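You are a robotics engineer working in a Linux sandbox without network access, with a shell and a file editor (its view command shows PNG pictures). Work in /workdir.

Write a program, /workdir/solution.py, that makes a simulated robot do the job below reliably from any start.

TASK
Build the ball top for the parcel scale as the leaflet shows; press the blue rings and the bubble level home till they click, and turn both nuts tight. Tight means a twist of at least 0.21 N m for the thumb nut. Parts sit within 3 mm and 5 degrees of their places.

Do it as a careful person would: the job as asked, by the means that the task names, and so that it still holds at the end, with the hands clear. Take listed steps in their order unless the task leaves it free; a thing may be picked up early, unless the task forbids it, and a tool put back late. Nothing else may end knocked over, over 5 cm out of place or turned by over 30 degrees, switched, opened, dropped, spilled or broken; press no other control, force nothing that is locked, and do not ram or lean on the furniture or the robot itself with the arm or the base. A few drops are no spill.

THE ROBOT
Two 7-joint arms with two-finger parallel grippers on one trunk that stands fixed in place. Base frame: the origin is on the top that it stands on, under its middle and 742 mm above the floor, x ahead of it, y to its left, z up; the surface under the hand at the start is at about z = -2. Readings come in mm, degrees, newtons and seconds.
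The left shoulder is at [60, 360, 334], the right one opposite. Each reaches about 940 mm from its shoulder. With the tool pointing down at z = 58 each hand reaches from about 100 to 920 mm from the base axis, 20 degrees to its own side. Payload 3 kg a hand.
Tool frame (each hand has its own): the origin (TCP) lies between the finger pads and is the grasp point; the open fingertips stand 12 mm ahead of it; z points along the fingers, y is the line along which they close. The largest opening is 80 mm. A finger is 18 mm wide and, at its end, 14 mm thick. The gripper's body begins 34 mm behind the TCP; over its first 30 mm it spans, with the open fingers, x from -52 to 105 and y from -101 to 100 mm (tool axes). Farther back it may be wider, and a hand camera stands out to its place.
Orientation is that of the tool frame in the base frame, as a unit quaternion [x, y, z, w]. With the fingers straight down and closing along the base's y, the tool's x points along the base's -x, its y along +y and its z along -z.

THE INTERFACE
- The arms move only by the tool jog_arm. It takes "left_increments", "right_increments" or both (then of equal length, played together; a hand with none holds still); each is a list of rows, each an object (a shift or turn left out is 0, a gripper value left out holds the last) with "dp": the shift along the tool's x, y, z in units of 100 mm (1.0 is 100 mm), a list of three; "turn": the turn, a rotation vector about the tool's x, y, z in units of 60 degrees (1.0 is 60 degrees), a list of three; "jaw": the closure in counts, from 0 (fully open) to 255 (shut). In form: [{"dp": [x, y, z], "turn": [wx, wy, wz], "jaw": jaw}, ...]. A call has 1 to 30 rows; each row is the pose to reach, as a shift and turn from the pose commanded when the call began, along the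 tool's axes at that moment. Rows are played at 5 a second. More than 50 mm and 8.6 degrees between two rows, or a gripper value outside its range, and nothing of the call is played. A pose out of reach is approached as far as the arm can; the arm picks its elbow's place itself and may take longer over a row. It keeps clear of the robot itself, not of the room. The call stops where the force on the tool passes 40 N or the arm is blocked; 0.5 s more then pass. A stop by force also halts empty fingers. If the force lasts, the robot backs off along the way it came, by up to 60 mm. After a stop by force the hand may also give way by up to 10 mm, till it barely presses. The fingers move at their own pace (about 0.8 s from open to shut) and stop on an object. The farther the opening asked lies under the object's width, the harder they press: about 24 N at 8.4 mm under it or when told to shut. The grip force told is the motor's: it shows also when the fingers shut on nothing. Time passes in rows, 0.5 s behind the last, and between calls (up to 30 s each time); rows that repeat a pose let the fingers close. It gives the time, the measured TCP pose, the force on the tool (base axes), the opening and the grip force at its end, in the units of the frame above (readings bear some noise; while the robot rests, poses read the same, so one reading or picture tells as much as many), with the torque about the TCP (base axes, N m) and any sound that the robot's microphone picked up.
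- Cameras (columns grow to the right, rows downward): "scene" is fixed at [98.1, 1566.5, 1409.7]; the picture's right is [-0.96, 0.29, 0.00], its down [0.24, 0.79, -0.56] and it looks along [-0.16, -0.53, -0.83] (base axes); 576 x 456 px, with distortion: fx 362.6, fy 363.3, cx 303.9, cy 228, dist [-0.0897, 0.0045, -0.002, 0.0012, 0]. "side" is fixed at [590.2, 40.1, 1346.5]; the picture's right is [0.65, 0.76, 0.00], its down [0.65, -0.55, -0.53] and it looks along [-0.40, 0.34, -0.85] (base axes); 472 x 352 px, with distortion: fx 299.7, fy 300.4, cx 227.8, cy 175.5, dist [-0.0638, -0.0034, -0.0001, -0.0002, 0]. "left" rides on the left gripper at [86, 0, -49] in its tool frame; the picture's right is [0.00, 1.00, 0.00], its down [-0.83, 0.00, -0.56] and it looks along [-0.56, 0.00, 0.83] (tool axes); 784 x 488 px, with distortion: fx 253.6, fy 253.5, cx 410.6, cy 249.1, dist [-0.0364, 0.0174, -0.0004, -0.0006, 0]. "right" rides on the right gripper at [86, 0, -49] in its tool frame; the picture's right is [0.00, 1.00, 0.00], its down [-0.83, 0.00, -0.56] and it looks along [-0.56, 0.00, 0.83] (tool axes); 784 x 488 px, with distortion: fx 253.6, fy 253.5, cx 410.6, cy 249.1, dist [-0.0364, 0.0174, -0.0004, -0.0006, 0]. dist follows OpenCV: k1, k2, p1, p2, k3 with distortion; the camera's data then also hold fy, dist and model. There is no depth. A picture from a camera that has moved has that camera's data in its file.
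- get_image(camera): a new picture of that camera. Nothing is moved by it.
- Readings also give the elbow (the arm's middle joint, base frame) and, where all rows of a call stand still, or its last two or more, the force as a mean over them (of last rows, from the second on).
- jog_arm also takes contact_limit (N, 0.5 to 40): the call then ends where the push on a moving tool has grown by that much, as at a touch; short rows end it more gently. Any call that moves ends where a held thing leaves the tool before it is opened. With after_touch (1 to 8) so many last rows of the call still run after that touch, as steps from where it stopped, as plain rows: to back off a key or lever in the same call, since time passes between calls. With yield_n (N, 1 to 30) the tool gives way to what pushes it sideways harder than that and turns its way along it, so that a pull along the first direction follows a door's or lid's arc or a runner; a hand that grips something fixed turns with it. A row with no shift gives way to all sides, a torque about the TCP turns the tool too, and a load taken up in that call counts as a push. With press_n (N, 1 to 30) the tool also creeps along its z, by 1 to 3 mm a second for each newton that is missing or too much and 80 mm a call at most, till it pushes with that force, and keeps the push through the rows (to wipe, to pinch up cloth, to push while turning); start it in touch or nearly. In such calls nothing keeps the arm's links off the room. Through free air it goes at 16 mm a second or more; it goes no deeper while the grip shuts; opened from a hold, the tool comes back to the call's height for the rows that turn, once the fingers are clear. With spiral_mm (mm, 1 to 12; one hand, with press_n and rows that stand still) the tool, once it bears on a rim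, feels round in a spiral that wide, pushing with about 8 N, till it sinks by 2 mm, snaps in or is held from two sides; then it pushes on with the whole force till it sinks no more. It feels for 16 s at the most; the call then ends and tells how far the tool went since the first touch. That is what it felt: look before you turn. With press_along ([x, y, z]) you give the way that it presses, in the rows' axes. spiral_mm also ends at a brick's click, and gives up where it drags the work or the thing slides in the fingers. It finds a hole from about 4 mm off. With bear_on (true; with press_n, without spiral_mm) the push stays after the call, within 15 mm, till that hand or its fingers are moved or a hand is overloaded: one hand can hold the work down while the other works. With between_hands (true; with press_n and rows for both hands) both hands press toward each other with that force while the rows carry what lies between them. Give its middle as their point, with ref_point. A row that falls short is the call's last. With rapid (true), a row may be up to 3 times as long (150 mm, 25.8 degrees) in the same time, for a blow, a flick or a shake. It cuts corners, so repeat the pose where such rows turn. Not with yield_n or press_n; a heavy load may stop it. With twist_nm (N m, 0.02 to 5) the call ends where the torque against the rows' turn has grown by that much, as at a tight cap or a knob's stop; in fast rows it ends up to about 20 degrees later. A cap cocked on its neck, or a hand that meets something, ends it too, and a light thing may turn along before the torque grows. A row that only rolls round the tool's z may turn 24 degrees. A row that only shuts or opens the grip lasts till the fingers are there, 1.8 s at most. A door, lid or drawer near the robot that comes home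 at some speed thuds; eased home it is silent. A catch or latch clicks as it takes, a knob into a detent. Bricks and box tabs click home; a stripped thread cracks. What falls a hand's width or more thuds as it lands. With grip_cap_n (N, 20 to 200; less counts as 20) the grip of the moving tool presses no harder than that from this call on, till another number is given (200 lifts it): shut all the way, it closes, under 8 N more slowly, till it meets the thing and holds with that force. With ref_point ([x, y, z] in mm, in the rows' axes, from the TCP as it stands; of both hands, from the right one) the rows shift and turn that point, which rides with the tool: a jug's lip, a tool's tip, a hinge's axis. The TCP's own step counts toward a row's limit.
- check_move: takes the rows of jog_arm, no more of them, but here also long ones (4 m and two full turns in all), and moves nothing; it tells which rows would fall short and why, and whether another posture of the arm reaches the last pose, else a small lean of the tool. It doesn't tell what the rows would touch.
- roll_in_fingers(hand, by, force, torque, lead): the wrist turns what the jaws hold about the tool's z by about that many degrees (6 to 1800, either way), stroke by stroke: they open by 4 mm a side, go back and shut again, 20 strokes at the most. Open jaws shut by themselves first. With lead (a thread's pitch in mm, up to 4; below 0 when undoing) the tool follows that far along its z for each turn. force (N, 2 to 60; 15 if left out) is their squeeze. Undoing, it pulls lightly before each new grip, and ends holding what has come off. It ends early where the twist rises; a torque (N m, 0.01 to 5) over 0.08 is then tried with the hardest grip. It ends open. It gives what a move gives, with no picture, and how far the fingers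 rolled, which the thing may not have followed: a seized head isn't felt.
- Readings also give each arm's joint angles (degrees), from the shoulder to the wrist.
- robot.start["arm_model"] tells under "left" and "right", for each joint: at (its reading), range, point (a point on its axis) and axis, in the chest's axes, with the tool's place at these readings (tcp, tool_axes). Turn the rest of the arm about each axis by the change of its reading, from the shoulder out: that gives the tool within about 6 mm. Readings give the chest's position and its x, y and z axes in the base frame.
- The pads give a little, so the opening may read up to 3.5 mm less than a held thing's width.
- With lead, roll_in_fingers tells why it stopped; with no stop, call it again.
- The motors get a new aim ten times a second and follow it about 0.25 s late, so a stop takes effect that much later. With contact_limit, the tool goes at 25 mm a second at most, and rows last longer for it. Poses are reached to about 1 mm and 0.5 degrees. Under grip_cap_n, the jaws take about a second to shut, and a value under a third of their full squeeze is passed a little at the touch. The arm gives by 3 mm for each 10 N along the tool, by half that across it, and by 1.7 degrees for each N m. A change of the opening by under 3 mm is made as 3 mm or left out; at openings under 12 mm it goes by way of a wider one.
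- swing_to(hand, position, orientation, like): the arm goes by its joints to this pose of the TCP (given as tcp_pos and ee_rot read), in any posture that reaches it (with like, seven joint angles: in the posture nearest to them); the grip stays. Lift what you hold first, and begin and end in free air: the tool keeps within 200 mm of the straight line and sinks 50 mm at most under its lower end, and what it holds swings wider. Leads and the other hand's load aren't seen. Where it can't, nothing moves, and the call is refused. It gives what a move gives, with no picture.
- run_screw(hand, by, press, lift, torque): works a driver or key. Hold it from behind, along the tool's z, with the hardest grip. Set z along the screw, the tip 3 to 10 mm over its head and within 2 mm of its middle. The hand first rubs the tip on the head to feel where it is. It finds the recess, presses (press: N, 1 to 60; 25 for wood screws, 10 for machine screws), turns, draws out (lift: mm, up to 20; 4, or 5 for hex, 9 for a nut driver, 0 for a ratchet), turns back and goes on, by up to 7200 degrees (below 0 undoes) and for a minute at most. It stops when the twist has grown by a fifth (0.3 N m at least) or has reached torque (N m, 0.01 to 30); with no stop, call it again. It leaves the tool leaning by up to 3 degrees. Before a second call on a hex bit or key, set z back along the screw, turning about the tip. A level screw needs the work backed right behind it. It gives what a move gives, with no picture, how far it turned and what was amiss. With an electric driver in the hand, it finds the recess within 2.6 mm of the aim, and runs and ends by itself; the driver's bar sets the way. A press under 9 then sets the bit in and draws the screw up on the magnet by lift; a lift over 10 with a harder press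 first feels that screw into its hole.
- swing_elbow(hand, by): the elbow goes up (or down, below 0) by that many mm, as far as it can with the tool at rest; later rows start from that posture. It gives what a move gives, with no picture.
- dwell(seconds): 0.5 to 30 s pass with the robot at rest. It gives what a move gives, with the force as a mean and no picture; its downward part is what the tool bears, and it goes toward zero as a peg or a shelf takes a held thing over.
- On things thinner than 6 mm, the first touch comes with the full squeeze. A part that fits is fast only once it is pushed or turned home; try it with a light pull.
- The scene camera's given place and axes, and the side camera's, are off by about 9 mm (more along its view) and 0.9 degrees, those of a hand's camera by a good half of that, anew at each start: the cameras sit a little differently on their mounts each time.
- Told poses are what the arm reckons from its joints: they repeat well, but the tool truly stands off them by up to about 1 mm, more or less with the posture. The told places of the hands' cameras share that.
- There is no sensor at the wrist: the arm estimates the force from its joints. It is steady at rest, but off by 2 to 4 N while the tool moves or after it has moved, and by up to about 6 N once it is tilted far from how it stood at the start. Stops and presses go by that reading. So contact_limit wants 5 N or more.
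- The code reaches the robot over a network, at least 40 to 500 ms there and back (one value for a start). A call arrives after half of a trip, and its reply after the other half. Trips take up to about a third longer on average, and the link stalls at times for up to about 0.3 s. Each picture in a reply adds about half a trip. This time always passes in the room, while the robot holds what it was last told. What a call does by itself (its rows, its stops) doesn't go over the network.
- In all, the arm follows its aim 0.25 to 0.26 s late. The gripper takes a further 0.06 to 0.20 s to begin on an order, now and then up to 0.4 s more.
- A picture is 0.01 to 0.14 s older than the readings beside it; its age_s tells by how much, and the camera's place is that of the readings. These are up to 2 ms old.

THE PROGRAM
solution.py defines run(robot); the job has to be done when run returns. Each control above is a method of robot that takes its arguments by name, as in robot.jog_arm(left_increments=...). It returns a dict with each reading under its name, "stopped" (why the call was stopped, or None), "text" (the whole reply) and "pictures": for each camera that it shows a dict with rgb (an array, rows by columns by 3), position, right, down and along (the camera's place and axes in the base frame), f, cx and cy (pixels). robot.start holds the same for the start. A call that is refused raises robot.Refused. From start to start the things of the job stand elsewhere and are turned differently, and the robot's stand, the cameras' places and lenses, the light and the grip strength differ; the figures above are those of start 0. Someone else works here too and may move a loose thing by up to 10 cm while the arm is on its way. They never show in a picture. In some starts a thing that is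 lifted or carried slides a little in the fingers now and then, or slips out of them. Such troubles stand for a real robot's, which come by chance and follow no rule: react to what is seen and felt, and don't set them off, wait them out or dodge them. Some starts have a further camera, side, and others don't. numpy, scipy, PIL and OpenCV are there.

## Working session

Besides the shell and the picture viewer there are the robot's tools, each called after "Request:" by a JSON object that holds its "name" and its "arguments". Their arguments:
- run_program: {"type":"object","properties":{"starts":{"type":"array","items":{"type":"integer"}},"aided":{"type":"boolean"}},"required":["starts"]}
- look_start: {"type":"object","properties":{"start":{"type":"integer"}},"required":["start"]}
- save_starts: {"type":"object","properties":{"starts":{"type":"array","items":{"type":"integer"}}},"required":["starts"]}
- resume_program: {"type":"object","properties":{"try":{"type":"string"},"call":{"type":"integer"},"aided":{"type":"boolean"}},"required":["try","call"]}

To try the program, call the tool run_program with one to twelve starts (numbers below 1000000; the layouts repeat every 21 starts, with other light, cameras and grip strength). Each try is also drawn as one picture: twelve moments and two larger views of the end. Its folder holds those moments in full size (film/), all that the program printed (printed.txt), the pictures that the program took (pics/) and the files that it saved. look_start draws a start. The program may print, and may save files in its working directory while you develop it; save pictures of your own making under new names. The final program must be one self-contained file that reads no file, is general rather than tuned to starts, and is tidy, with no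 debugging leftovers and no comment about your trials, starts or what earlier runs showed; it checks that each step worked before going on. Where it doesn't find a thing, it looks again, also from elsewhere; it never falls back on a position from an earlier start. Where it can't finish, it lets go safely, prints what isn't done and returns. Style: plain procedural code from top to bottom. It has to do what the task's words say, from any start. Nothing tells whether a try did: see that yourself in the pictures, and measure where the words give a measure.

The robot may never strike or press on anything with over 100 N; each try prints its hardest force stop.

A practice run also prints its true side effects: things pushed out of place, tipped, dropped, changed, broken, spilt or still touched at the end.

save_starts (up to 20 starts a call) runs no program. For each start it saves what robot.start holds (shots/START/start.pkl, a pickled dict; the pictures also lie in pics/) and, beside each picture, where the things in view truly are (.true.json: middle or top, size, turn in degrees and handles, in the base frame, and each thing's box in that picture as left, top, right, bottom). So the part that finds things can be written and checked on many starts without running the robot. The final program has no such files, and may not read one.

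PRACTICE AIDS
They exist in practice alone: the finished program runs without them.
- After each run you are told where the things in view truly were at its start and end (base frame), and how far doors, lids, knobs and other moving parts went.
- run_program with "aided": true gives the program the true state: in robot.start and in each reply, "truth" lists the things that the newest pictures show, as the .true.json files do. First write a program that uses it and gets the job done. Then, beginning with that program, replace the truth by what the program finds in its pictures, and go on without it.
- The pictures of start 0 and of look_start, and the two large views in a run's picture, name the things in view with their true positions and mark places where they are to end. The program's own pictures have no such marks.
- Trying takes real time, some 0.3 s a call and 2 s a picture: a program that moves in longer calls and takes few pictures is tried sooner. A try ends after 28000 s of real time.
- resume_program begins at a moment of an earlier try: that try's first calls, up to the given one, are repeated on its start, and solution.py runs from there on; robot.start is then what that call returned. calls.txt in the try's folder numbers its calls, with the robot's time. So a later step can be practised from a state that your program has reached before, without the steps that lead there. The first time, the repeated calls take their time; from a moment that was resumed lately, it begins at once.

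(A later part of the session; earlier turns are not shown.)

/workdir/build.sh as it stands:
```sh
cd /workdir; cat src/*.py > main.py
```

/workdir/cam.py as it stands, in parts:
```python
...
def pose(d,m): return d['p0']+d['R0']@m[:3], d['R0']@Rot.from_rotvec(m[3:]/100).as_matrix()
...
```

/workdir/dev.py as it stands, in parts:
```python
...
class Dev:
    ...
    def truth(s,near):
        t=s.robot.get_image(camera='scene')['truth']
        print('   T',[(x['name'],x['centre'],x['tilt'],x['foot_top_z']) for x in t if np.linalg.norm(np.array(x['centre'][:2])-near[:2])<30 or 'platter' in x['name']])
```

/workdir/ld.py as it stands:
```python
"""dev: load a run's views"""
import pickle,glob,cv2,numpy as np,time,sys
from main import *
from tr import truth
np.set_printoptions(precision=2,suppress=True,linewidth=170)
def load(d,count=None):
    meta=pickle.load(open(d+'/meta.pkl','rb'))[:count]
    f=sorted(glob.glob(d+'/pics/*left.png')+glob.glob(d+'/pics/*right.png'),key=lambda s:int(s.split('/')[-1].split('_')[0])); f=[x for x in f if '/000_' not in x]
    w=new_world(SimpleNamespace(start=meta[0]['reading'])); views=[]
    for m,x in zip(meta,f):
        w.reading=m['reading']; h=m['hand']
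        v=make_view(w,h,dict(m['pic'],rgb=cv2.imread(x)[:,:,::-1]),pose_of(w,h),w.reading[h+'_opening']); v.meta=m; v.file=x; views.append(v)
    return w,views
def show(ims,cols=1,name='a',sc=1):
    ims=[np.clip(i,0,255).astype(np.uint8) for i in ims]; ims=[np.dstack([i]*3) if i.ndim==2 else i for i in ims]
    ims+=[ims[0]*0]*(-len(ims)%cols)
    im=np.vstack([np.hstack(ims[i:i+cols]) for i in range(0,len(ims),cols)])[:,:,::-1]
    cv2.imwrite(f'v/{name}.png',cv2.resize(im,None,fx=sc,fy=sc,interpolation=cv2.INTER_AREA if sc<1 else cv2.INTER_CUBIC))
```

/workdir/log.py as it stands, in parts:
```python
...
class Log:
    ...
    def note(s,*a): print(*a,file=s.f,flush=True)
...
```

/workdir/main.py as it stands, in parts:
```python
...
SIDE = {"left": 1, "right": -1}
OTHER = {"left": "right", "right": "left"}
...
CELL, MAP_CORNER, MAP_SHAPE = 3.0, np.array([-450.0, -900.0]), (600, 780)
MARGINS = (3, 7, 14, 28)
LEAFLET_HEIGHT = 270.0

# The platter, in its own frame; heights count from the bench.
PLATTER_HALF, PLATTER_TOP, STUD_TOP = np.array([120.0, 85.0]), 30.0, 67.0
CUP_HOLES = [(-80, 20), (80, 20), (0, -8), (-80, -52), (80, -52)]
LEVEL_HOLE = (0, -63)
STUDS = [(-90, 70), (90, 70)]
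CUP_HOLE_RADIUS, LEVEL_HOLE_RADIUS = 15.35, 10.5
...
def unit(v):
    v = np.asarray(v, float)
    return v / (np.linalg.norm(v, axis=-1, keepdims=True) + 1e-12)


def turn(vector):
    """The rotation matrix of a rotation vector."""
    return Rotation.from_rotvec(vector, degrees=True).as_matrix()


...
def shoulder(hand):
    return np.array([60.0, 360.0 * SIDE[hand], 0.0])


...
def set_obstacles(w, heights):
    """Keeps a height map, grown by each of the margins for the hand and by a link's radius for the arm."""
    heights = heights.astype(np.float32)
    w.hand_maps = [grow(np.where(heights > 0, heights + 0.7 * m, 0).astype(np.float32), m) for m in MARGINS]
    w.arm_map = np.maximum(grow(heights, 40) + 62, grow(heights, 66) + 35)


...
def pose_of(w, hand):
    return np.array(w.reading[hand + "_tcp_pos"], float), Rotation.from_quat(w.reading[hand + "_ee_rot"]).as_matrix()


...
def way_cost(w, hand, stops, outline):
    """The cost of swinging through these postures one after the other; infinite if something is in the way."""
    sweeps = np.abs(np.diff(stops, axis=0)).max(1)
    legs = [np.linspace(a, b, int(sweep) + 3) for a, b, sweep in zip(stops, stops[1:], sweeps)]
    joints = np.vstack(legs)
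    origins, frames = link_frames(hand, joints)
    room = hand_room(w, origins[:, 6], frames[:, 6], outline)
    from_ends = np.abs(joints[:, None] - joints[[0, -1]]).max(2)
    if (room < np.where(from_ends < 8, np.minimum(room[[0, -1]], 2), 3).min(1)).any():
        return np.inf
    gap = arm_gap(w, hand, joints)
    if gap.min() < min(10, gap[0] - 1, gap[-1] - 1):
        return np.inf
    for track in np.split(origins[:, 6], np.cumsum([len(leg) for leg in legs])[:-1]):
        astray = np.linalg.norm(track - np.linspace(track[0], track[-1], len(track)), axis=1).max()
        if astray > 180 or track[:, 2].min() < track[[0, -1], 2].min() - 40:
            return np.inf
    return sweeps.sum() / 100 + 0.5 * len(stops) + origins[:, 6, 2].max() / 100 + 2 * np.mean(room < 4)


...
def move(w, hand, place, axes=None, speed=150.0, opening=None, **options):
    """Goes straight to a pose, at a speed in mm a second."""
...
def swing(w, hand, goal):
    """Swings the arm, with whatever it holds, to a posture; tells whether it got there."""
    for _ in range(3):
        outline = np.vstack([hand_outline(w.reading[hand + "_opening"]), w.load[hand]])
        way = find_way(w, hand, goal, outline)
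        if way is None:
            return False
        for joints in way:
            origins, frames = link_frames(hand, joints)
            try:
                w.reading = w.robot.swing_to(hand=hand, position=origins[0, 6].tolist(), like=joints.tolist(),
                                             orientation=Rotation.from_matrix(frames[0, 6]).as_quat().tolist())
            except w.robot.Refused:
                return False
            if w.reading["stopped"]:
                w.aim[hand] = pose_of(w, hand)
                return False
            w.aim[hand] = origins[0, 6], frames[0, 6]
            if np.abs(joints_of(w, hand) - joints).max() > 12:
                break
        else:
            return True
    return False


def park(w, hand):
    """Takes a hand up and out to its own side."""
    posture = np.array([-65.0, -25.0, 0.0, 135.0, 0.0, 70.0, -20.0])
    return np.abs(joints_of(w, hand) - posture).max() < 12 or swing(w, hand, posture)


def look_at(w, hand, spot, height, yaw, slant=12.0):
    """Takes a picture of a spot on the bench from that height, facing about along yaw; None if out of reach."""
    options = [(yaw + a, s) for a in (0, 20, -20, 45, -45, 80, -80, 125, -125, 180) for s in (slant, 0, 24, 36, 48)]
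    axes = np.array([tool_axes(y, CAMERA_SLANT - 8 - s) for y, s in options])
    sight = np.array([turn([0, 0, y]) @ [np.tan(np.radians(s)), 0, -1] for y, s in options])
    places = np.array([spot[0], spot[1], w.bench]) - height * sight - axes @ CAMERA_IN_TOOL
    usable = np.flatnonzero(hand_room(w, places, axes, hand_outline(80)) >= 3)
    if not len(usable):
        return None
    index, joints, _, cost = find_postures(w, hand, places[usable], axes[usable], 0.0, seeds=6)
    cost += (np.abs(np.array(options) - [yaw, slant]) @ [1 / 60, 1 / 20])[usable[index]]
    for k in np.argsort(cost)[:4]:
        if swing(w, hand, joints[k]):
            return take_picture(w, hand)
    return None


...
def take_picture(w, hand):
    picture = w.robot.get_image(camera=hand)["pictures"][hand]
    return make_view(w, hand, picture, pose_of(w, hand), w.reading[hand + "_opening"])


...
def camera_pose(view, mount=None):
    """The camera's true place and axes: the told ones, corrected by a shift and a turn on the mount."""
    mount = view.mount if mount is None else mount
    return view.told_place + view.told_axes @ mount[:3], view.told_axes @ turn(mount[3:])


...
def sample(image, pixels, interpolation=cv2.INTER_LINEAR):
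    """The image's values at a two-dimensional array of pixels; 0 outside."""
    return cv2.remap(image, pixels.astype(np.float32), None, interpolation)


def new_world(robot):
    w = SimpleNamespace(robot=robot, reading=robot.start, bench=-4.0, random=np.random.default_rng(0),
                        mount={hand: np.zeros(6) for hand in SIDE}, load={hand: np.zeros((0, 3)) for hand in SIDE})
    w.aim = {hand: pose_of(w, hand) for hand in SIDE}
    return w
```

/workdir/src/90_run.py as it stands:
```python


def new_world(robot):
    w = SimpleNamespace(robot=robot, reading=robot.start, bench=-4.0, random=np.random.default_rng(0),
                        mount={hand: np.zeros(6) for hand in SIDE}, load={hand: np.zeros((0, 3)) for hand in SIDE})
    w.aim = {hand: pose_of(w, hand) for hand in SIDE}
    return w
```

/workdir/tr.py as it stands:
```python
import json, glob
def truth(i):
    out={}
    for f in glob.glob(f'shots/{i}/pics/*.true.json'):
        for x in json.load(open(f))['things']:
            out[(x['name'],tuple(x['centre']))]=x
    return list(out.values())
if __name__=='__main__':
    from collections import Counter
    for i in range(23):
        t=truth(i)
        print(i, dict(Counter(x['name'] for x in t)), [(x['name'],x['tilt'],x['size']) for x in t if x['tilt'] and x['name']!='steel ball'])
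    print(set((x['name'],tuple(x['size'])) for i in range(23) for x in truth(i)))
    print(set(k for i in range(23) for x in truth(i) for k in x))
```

View /workdir/v/a.png

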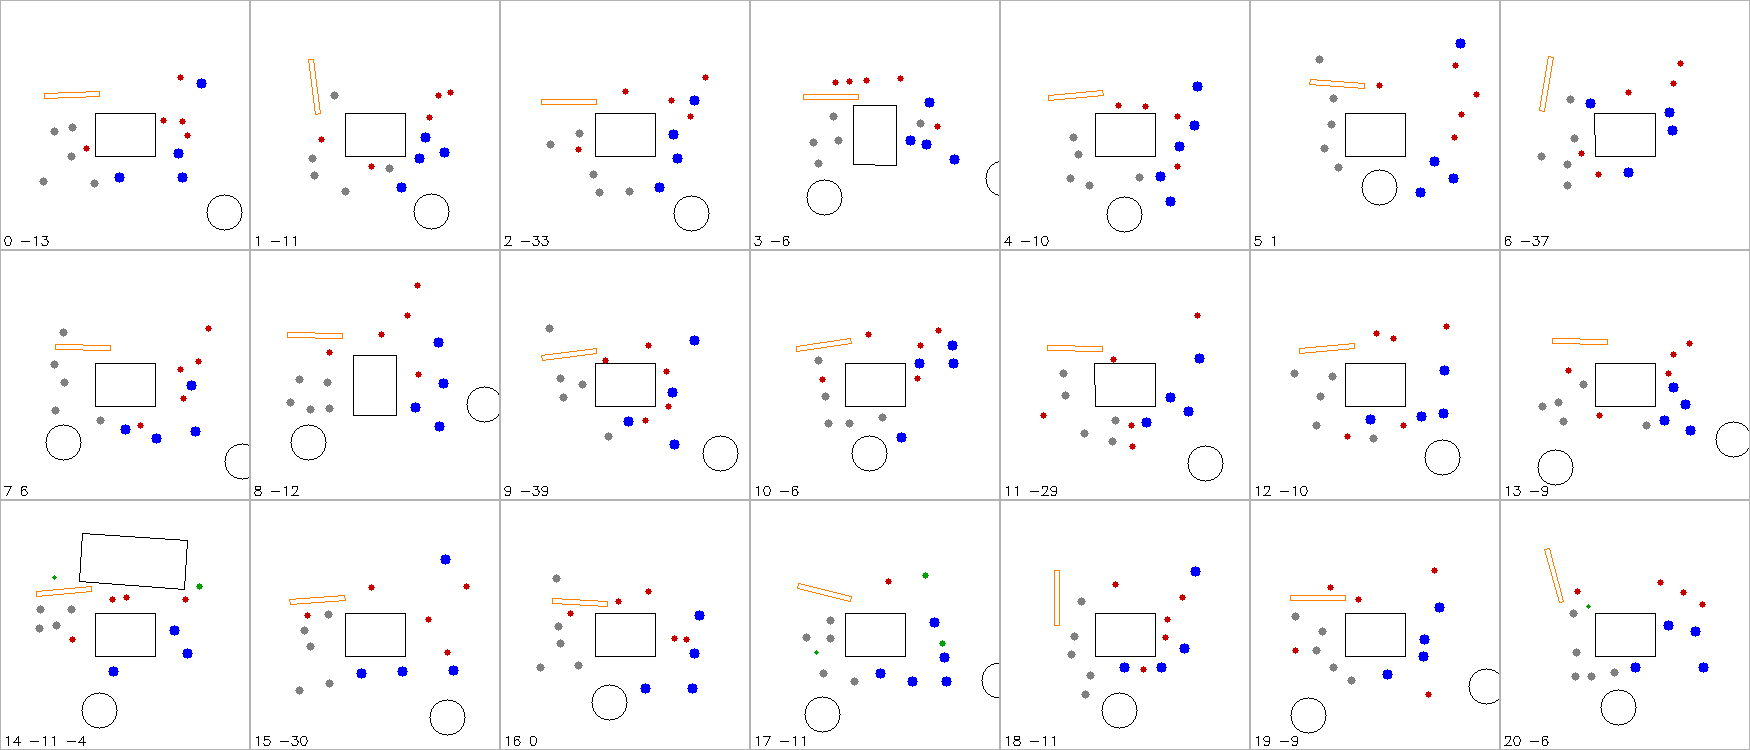

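```bash
cd /workdir && cat > src/40_camera.py <<'EOF'


# ---------------------------------------------------------------- cameras

def take_picture(w, hand):
    picture = w.robot.get_image(camera=hand)["pictures"][hand]
    return make_view(w, hand, picture, pose_of(w, hand), w.reading[hand + "_opening"])


def make_view(w, hand, picture, tool, opening):
    """An undistorted, colour-balanced picture with its camera's data and a mask of what the hand doesn't cover."""
    told_axes = Rotation.from_matrix(np.array([picture["right"], picture["down"], picture["along"]]).T).as_matrix()
    lens = np.array([[picture["f"], 0, picture["cx"]], [0, picture.get("fy", picture["f"]), picture["cy"]], [0, 0, 1]])
    view = SimpleNamespace(hand=hand, tool=tool, mount=w.mount[hand], told_axes=told_axes, lens=lens,
                           told_place=np.array(picture["position"], float))
    rgb = np.asarray(picture["rgb"])[..., :3].astype(np.float32)
    source = cv2.initUndistortRectifyMap(lens, np.array(picture.get("dist", np.zeros(5)), float), None, lens,
                                         rgb.shape[1::-1], cv2.CV_32FC2)[0]
    rgb = sample(cv2.GaussianBlur(rgb, (0, 0), 0.7), source, cv2.INTER_CUBIC)
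    view.clear = cv2.erode(sample(np.ones(rgb.shape[:2], np.float32), source, cv2.INTER_NEAREST), np.ones((7, 7)),
                           borderValue=0)
    slack = 1.0 if w.mount[hand].any() else 6.0
    blocks = [[(17 + slack, y, z) for y in (-110, 110) for z in (-33 + slack, -50)]]
    for side in (1, -1):
        for section in ([(1, 14, 12), (1, 15, -11)], [(6, 15, -9), (10, 29, -34)]):
            blocks.append([(x, side * (opening / 2 + y), z + slack) for x in (-10, 10)
                           for inner, outer, z in section for y in (inner - slack, outer + slack)])
    for block in blocks:
        corners = project(view, tool[0] + np.array(block) @ tool[1].T)
        cv2.fillConvexPoly(view.clear, cv2.convexHull(np.rint(corners).astype(np.int32)), 0)
    seen = rgb[::4, ::4][view.clear[::4, ::4] > 0] + 1
    bright = seen[seen.sum(1) >= np.median(seen.sum(1))]
    cast = np.median(bright / bright.mean(1, keepdims=True), 0)
    view.rgb = np.maximum(rgb * (135 / np.median(bright) / cast).astype(np.float32), 0)
    return view


def camera_pose(view, mount=None):
    """The camera's true place and axes: the told ones, corrected by a shift and a turn on the mount."""
    mount = view.mount if mount is None else mount
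    return view.told_place + view.told_axes @ mount[:3], view.told_axes @ turn(mount[3:])


def project(view, points, mount=None):
    place, axes = camera_pose(view, mount)
    rays = (points - place) @ axes @ view.lens.T
    return rays[..., :2] / np.maximum(rays[..., 2:], 1e-3)


def sample(image, pixels, interpolation=cv2.INTER_LINEAR):
    """The image's values at a two-dimensional array of pixels; 0 outside."""
    return cv2.remap(image, pixels.astype(np.float32), None, interpolation)


def make_chart(middle, reach, step):
    """A square grid over the bench; rows run along x and columns along y."""
    ticks = np.arange(-round(reach / step), round(reach / step) + 1) * step
    return SimpleNamespace(points=middle[:2] + np.stack(np.meshgrid(ticks, ticks, indexing="ij"), -1), step=step)


def flatten(view, chart, z):
    """The picture laid flat on a chart at height z, and how well it shows each cell."""
    place, axes = camera_pose(view)
    corner = np.append(chart.points[0, 0], z) - place
    matrix = view.lens @ axes.T @ np.array([[0, chart.step, 0], [chart.step, 0, 0], corner]).T
    rgb, clear = (cv2.warpPerspective(image, matrix, chart.points.shape[:2], flags=cv2.WARP_INVERSE_MAP | 1)
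                  for image in (view.rgb, view.clear))
    ticks = np.arange(len(rgb)) * chart.step
    square = (corner[0] + ticks)[:, None] ** 2 + (corner[1] + ticks) ** 2 + corner[2] ** 2
    return rgb, (cv2.erode(clear, np.ones((3, 3))) > 0.99) * ((300 * corner[2] / square) ** 2).astype(np.float32)


def edge_field(rgb):
    """Edges as complex numbers: the size is up to 1, the angle is twice that of the edge's normal."""
    slope = cv2.Sobel(rgb, -1, 0, 1, scale=1 / 8) + 1j * cv2.Sobel(rgb, -1, 1, 0, scale=1 / 8)
    field = (slope * slope).sum(-1) / 3
    return field / (np.abs(field) + 6)


def blend(views, chart, z):
    """The mean colour and mean edges of several pictures; only what lies at height z comes out sharp."""
    colour = edges = 0
    total = 1e-6
    for view in views:
        rgb, weight = flatten(view, chart, z)
        colour, edges, total = colour + rgb * weight[..., None], edges + edge_field(rgb) * weight, total + weight
    return colour / total[..., None], edges / total, total


def circle_score(edges, chart, radius):
    """For each cell, how much of a circle round it runs along edges, up to 1."""
    offsets = make_chart(np.zeros(2), radius + 2 * chart.step, chart.step).points @ [1, 1j]
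    band = np.exp(-((np.abs(offsets) - radius) / (0.8 * chart.step)) ** 2)
    kernel = band / band.sum() * np.exp(2j * np.angle(offsets))
    return cv2.filter2D(edges.real.copy(), -1, kernel.real) + cv2.filter2D(edges.imag.copy(), -1, kernel.imag)


def peaks(score, chart, apart, count):
    """The best local maxima of a score, as places and values."""
    top = np.flatnonzero(score == cv2.dilate(score, np.ones((2 * int(apart / chart.step) + 1,) * 2)))
    top = top[np.argsort(-score.flat[top])[:count]]
    return chart.points.reshape(-1, 2)[top], score.flat[top]


def circle(middle, radius, count=40):
    """Points on a level circle, each with its tangent."""
    angle = np.arange(count) * 2 * np.pi / count
    cos, sin = np.cos(angle), np.sin(angle)
    return np.stack([middle + radius * np.c_[cos, sin, 0 * cos], np.c_[-sin, cos, 0 * cos]], 1)


def line(start, end, count):
    """Points on a straight edge, each with its tangent."""
    points = np.linspace(start, end, 2 * count + 1)[1::2]
    return np.stack([points, np.broadcast_to(unit(np.subtract(end, start)), points.shape)], 1)


def placed(contour, pose):
    """A contour moved to a pose (x, y, z, yaw)."""
    return contour @ turn([0, 0, pose[3]]).T + [pose[:3], np.zeros(3)]


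def find_edges(view, contour, reach):
    """For each point of a contour, the nearest clear edge across it: its pixel, its normal and a weight."""
    pixels = project(view, contour[:, 0])
    along = unit(project(view, contour[:, 0] + 0.1 * contour[:, 1]) - pixels)
    across, steps = along[:, ::-1] * [-1, 1], np.arange(-reach - 1, reach + 1.1, 0.5)
    probes = pixels[:, None] + steps[:, None] * across[:, None]
    profile = sum(sample(view.rgb, probes + k * along[:, None], cv2.INTER_CUBIC) for k in (-1, 0, 1)) / 3
    slope = np.sqrt(((profile[:, 2:] - profile[:, :-2]) ** 2).mean(2))
    before, here, after, steps = slope[:, :-2], slope[:, 1:-1], slope[:, 2:], steps[2:-2]
    best = np.argmax(here * np.exp(-0.5 * (steps / reach) ** 2) * (here >= before) * (here >= after), 1)
    before, here, after = (a[np.arange(len(best)), best] for a in (before, here, after))
    offset = steps[best] + 0.25 * np.clip((before - after) / (before - 2 * here + after - 1e-6), -1, 1)
    seen = sample(view.clear, probes).min(1) > 0.99
    weight = seen * (here >= np.maximum(before, after)) * np.clip((here - 1.2) / 4, 0, 1)
    return SimpleNamespace(pixels=pixels + offset[:, None] * across, across=across, weight=weight, seen=seen,
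                           offset=offset)


def misfit(view, points, edges, mount=None):
    return ((project(view, points, mount) - edges.pixels) * edges.across).sum(1) * edges.weight


def support(edges, slack=0.8):
    """The share of a contour's visible points that lie on edges."""
    return ((edges.weight > 0.2) & (np.abs(edges.offset) < slack)).sum() / max(edges.seen.sum(), 0.3 * len(edges.seen))
EOF
cat > src/50_platter.py <<'EOF'


# ---------------------------------------------------------------- the platter

def on_platter(w, spot, height=PLATTER_TOP):
    """The place of a spot of the platter, at a height over the bench."""
    return w.platter[:3] + turn([0, 0, w.platter[3]]) @ [spot[0], spot[1], height - PLATTER_TOP]


def platter_contour(w):
    """The rim of the platter's top and of its holes that are still empty."""
    corners = np.c_[PLATTER_HALF * [(1, 1), (-1, 1), (-1, -1), (1, -1)], np.zeros(4)]
    holes = [(spot, CUP_HOLE_RADIUS) for spot in CUP_HOLES] + [(LEVEL_HOLE, LEVEL_HOLE_RADIUS)]
    return np.vstack([line(corners[i - 1], corners[i], 40) for i in range(4)]
                     + [circle((*spot, 0), radius, 30) for spot, radius in holes if spot not in w.built])


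def fit_platter(w, views, pose, reaches, loose=(5, 5, 5, 5), calibrate=False):
    """Fits the platter's pose, and with calibrate the camera's mount, to the edges in pictures of one hand."""
    contour, start = platter_contour(w), np.concatenate([pose, np.zeros(6)])
    guess = np.concatenate([pose, views[0].mount])[:10 if calibrate else 4]
    spread = np.concatenate([loose, [6, 6, 6, 0.6, 0.6, 0.6]])

    def errors(x):
        points = placed(contour, x)[:, 0]
        return np.concatenate([misfit(view, points, found, x[4:] if calibrate else None)
                               for view, found in zip(views, edges)] + [(x - start[:len(x)]) / spread[:len(x)] / 3])

    for reach in reaches:
        edges = [find_edges(view, placed(contour, guess), reach) for view in views]
        guess = least_squares(errors, guess, loss="cauchy", f_scale=max(reach / 6, 0.4), max_nfev=15).x
        if calibrate:
            views[0].mount[:] = guess[4:]
    return guess[:4], [support(find_edges(view, placed(contour, guess), 2)) for view in views]


def spot_platter(w, view):
    """Looks for the pattern of the platter's holes in one picture; gives its pose or None."""
    chart = make_chart(camera_pose(view)[0], 520, 2.0)
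    rims = circle_score(blend([view], chart, w.bench + PLATTER_TOP)[1], chart, CUP_HOLE_RADIUS)
    holes, yaws = np.array(CUP_HOLES) @ [1, 1j], np.arange(0, 360, 2.0)
    spin = np.exp(1j * np.radians(yaws))
    middles = (peaks(rims, chart, 10, 60)[0] @ [1, 1j])[:, None] - holes[0] * spin
    index = (middles[..., None] + holes * spin[:, None] - chart.points[0, 0] @ [1, 1j]) / chart.step
    pixels = np.stack([index.imag, index.real], -1).reshape(len(index), -1, 2)
    score = np.sqrt(sample(cv2.dilate(np.maximum(rims, 0), np.ones((5, 5))), pixels)).reshape(index.shape).mean(2)
    best, best_share = None, 0.6
    for k in np.argsort(-score.max(1))[:4]:
        middle, yaw = middles[k, score[k].argmax()], yaws[score[k].argmax()]
        pose, (share,) = fit_platter(w, [view], [middle.real, middle.imag, w.bench + PLATTER_TOP, yaw], (6, 4, 2))
        if share > best_share and abs(pose[2] - w.bench - PLATTER_TOP) < 25:
            best, best_share = pose, share
    return best
EOF
sed -i 's/load={hand: np.zeros((0, 3)) for hand in SIDE})/load={hand: np.zeros((0, 3)) for hand in SIDE},\n                        built={})/' src/90_run.py
sh build.sh; cat > t2.py <<'EOF'
from ld import *
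for s in (5,8):
    w,V=load(f'runs/012_start{s}')
    print([t['centre']+[t['yaw']] for t in truth(s) if 'platter' in t['name']])
    t=time.time(); P=[spot_platter(w,v) for v in V]; print(time.time()-t)
    for p in P: print(p,end='')
    p=[p for p in P if p is not None][0]
    for n in (10,14):
        w.mount['left'][:]=0; t=time.time()
        q,sh=fit_platter(w,V[:n],p,(10,6,4,2,2),calibrate=True); print('\n',q,w.mount['left'],np.array(sh),time.time()-t)
EOF
python3 t2.py
```

```text
[[271.0, 380.0, 31.0, 91.0]]
1.8287250995635986
[273.43 379.04  20.14  91.08][272.59 377.82  21.07  91.14][272.1  377.99  20.87  90.96][272.39 378.55  20.54  91.09][273.03 378.75  20.25  91.07][273.33 378.84  19.97  91.08][273.13 378.62  19.36  91.1 ][273.43 378.49  18.51  91.13][273.6  378.77  17.93  91.04]None[272.15 378.89  19.84  91.05][271.41 378.49  19.82  91.05][273.05 380.21  19.78  91.01][272.17 378.81  19.88  91.08]
 [271.23 379.43  24.54  91.01] [ 1.43 -1.17 -5.57 -0.18 -0.14  0.02] [0.91 0.99 0.92 0.96 0.99 0.93 0.93 0.94 0.92 0.39] 0.17956829071044922

 [271.13 380.36  25.72  91.01] [ 1.93 -0.46 -6.18 -0.09 -0.09  0.04] [0.91 0.98 0.93 0.96 0.99 0.93 0.95 0.91 0.83 0.42 0.98 0.97 0.98 0.98] 0.26311755180358887
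[[229.0, 52.0, 25.0, 168.0]]
1.8286473751068115
[224.02  46.63  17.28 167.43][225.15  47.94  16.63 167.35]NoneNone[227.31  46.95  16.53 167.3 ][225.65  46.68  16.97 167.33][224.68  47.43  16.6  167.39][223.44  47.44  16.6  167.42]None[225.34  44.58  15.12 167.34][225.57  47.12  17.09 167.38][223.17  52.37  16.41 167.37][232.12  47.16  16.21 167.32][227.38  46.4   16.08 167.2 ]
 [229.13  52.14  20.27 167.76] [ 5.31  1.79 -3.49 -0.24  0.22 -0.4 ] [0.98 0.96 0.66 0.99 0.99 0.99 0.99 0.99 0.92 0.99] 0.2160489559173584

 [229.19  52.23  20.44 167.78] [ 5.32  2.19 -3.29 -0.18  0.22 -0.4 ] [0.98 0.95 0.66 0.99 0.99 0.98 0.99 0.99 0.93 0.99 0.99 0.95 0.99 0.96] 0.26963138580322266
```

```bash
cd /workdir && python3 - <<'EOF'
s=open('src/30_motion.py').read()
s=s.replace("for a in (0, 20, -20, 45, -45, 80, -80, 125, -125, 180) for s in (slant, 0, 24, 36, 48)]","for a in (0, 20, -20, 45, -45, 80, -80, 125, -125, 180) for s in (slant, 0, 22, 36)]")
s=s.replace("@ [1 / 60, 1 / 20])","@ [1 / 30, 1 / 12])")
open('src/30_motion.py','w').write(s)
s=open('src/20_planning.py').read()
s=s.replace("if astray > 180 or track[:, 2].min() < track[[0, -1], 2].min() - 40:","if astray > 180 or track[:, 2].min() < track[[0, -1], 2].min() - 40 or track[-1, 2] > 650:")
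open('src/20_planning.py','w').write(s)
EOF
cat >> src/50_platter.py <<'EOF'


def find_platter(w):
    """Looks over the bench from above the leaflets till the platter shows; gives that picture."""
    for hand in SIDE:
        park(w, OTHER[hand])
        for x, y, yaw in ((420, 430, 0), (350, 130, -15), (520, 680, 10), (620, 330, 0), (200, 700, 40)):
            view = look_at(w, hand, (x, y * SIDE[hand]), SURVEY_HEIGHT, yaw * SIDE[hand])
            w.platter = view and spot_platter(w, view)
            if w.platter is not None:
                return view
    return None


def survey(w, first):
    """Takes pictures all round the platter, and from them finds its pose, the bench's height and the camera's mount."""
    hand, ahead = first.hand, (w.platter[3] + 45 + 15 * SIDE[first.hand]) % 90 - 45 - 15 * SIDE[first.hand]
    views = [first]
    for x, y, yaw, slant in SURVEY_SPOTS:
        spot = w.platter[:3] + turn([0, 0, ahead]) @ [x, y, 0]
        if np.linalg.norm(spot - shoulder(hand)) > 130:
            views.append(look_at(w, hand, spot, SURVEY_HEIGHT, ahead + yaw, slant))
    views = [view for view in views if view]
    w.platter = fit_platter(w, views, w.platter, (10, 6, 4, 2, 2), calibrate=True)[0]
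    w.bench = w.platter[2] - PLATTER_TOP
    return views
EOF
python3 - <<'EOF'
s=open('/workdir/src/00_head.py').read()
s=s.replace("LEAFLET_HEIGHT = 270.0\n","""LEAFLET_HEIGHT = 270.0
# Where the survey looks, as seen from the platter: ahead, to the left, the camera's yaw and its slant.
SURVEY_SPOTS = [(-170, 0, 0, 0), (-150, -270, 25, 8), (60, -340, 0, 12), (190, -240, 70, 12), (110, -130, 0, 16),
                (110, 20, 0, 24), (110, 170, 0, 16), (190, 240, -70, 12), (60, 340, 0, 12), (-150, 270, -25, 8)]
SURVEY_HEIGHT = 375.0
""")
open('/workdir/src/00_head.py','w').write(s)
EOF
cd /workdir; sh build.sh; cat > solution.py <<'EOF'
import sys; sys.path.insert(0,'/workdir')
from main import *
from log import Log
def run(robot):
    robot=Log(robot); w=new_world(robot)
    set_obstacles(w,np.full(MAP_SHAPE,LEAFLET_HEIGHT))
    for h in SIDE:
        if w.aim[h][0][2]<340: move(w,h,np.r_[w.aim[h][0][:2],350])
    first=find_platter(w)
    views=survey(w,first)
    robot.note('RESULT',len(views),w.platter,w.mount['left'])
EOF
```

```text
(no output)
```

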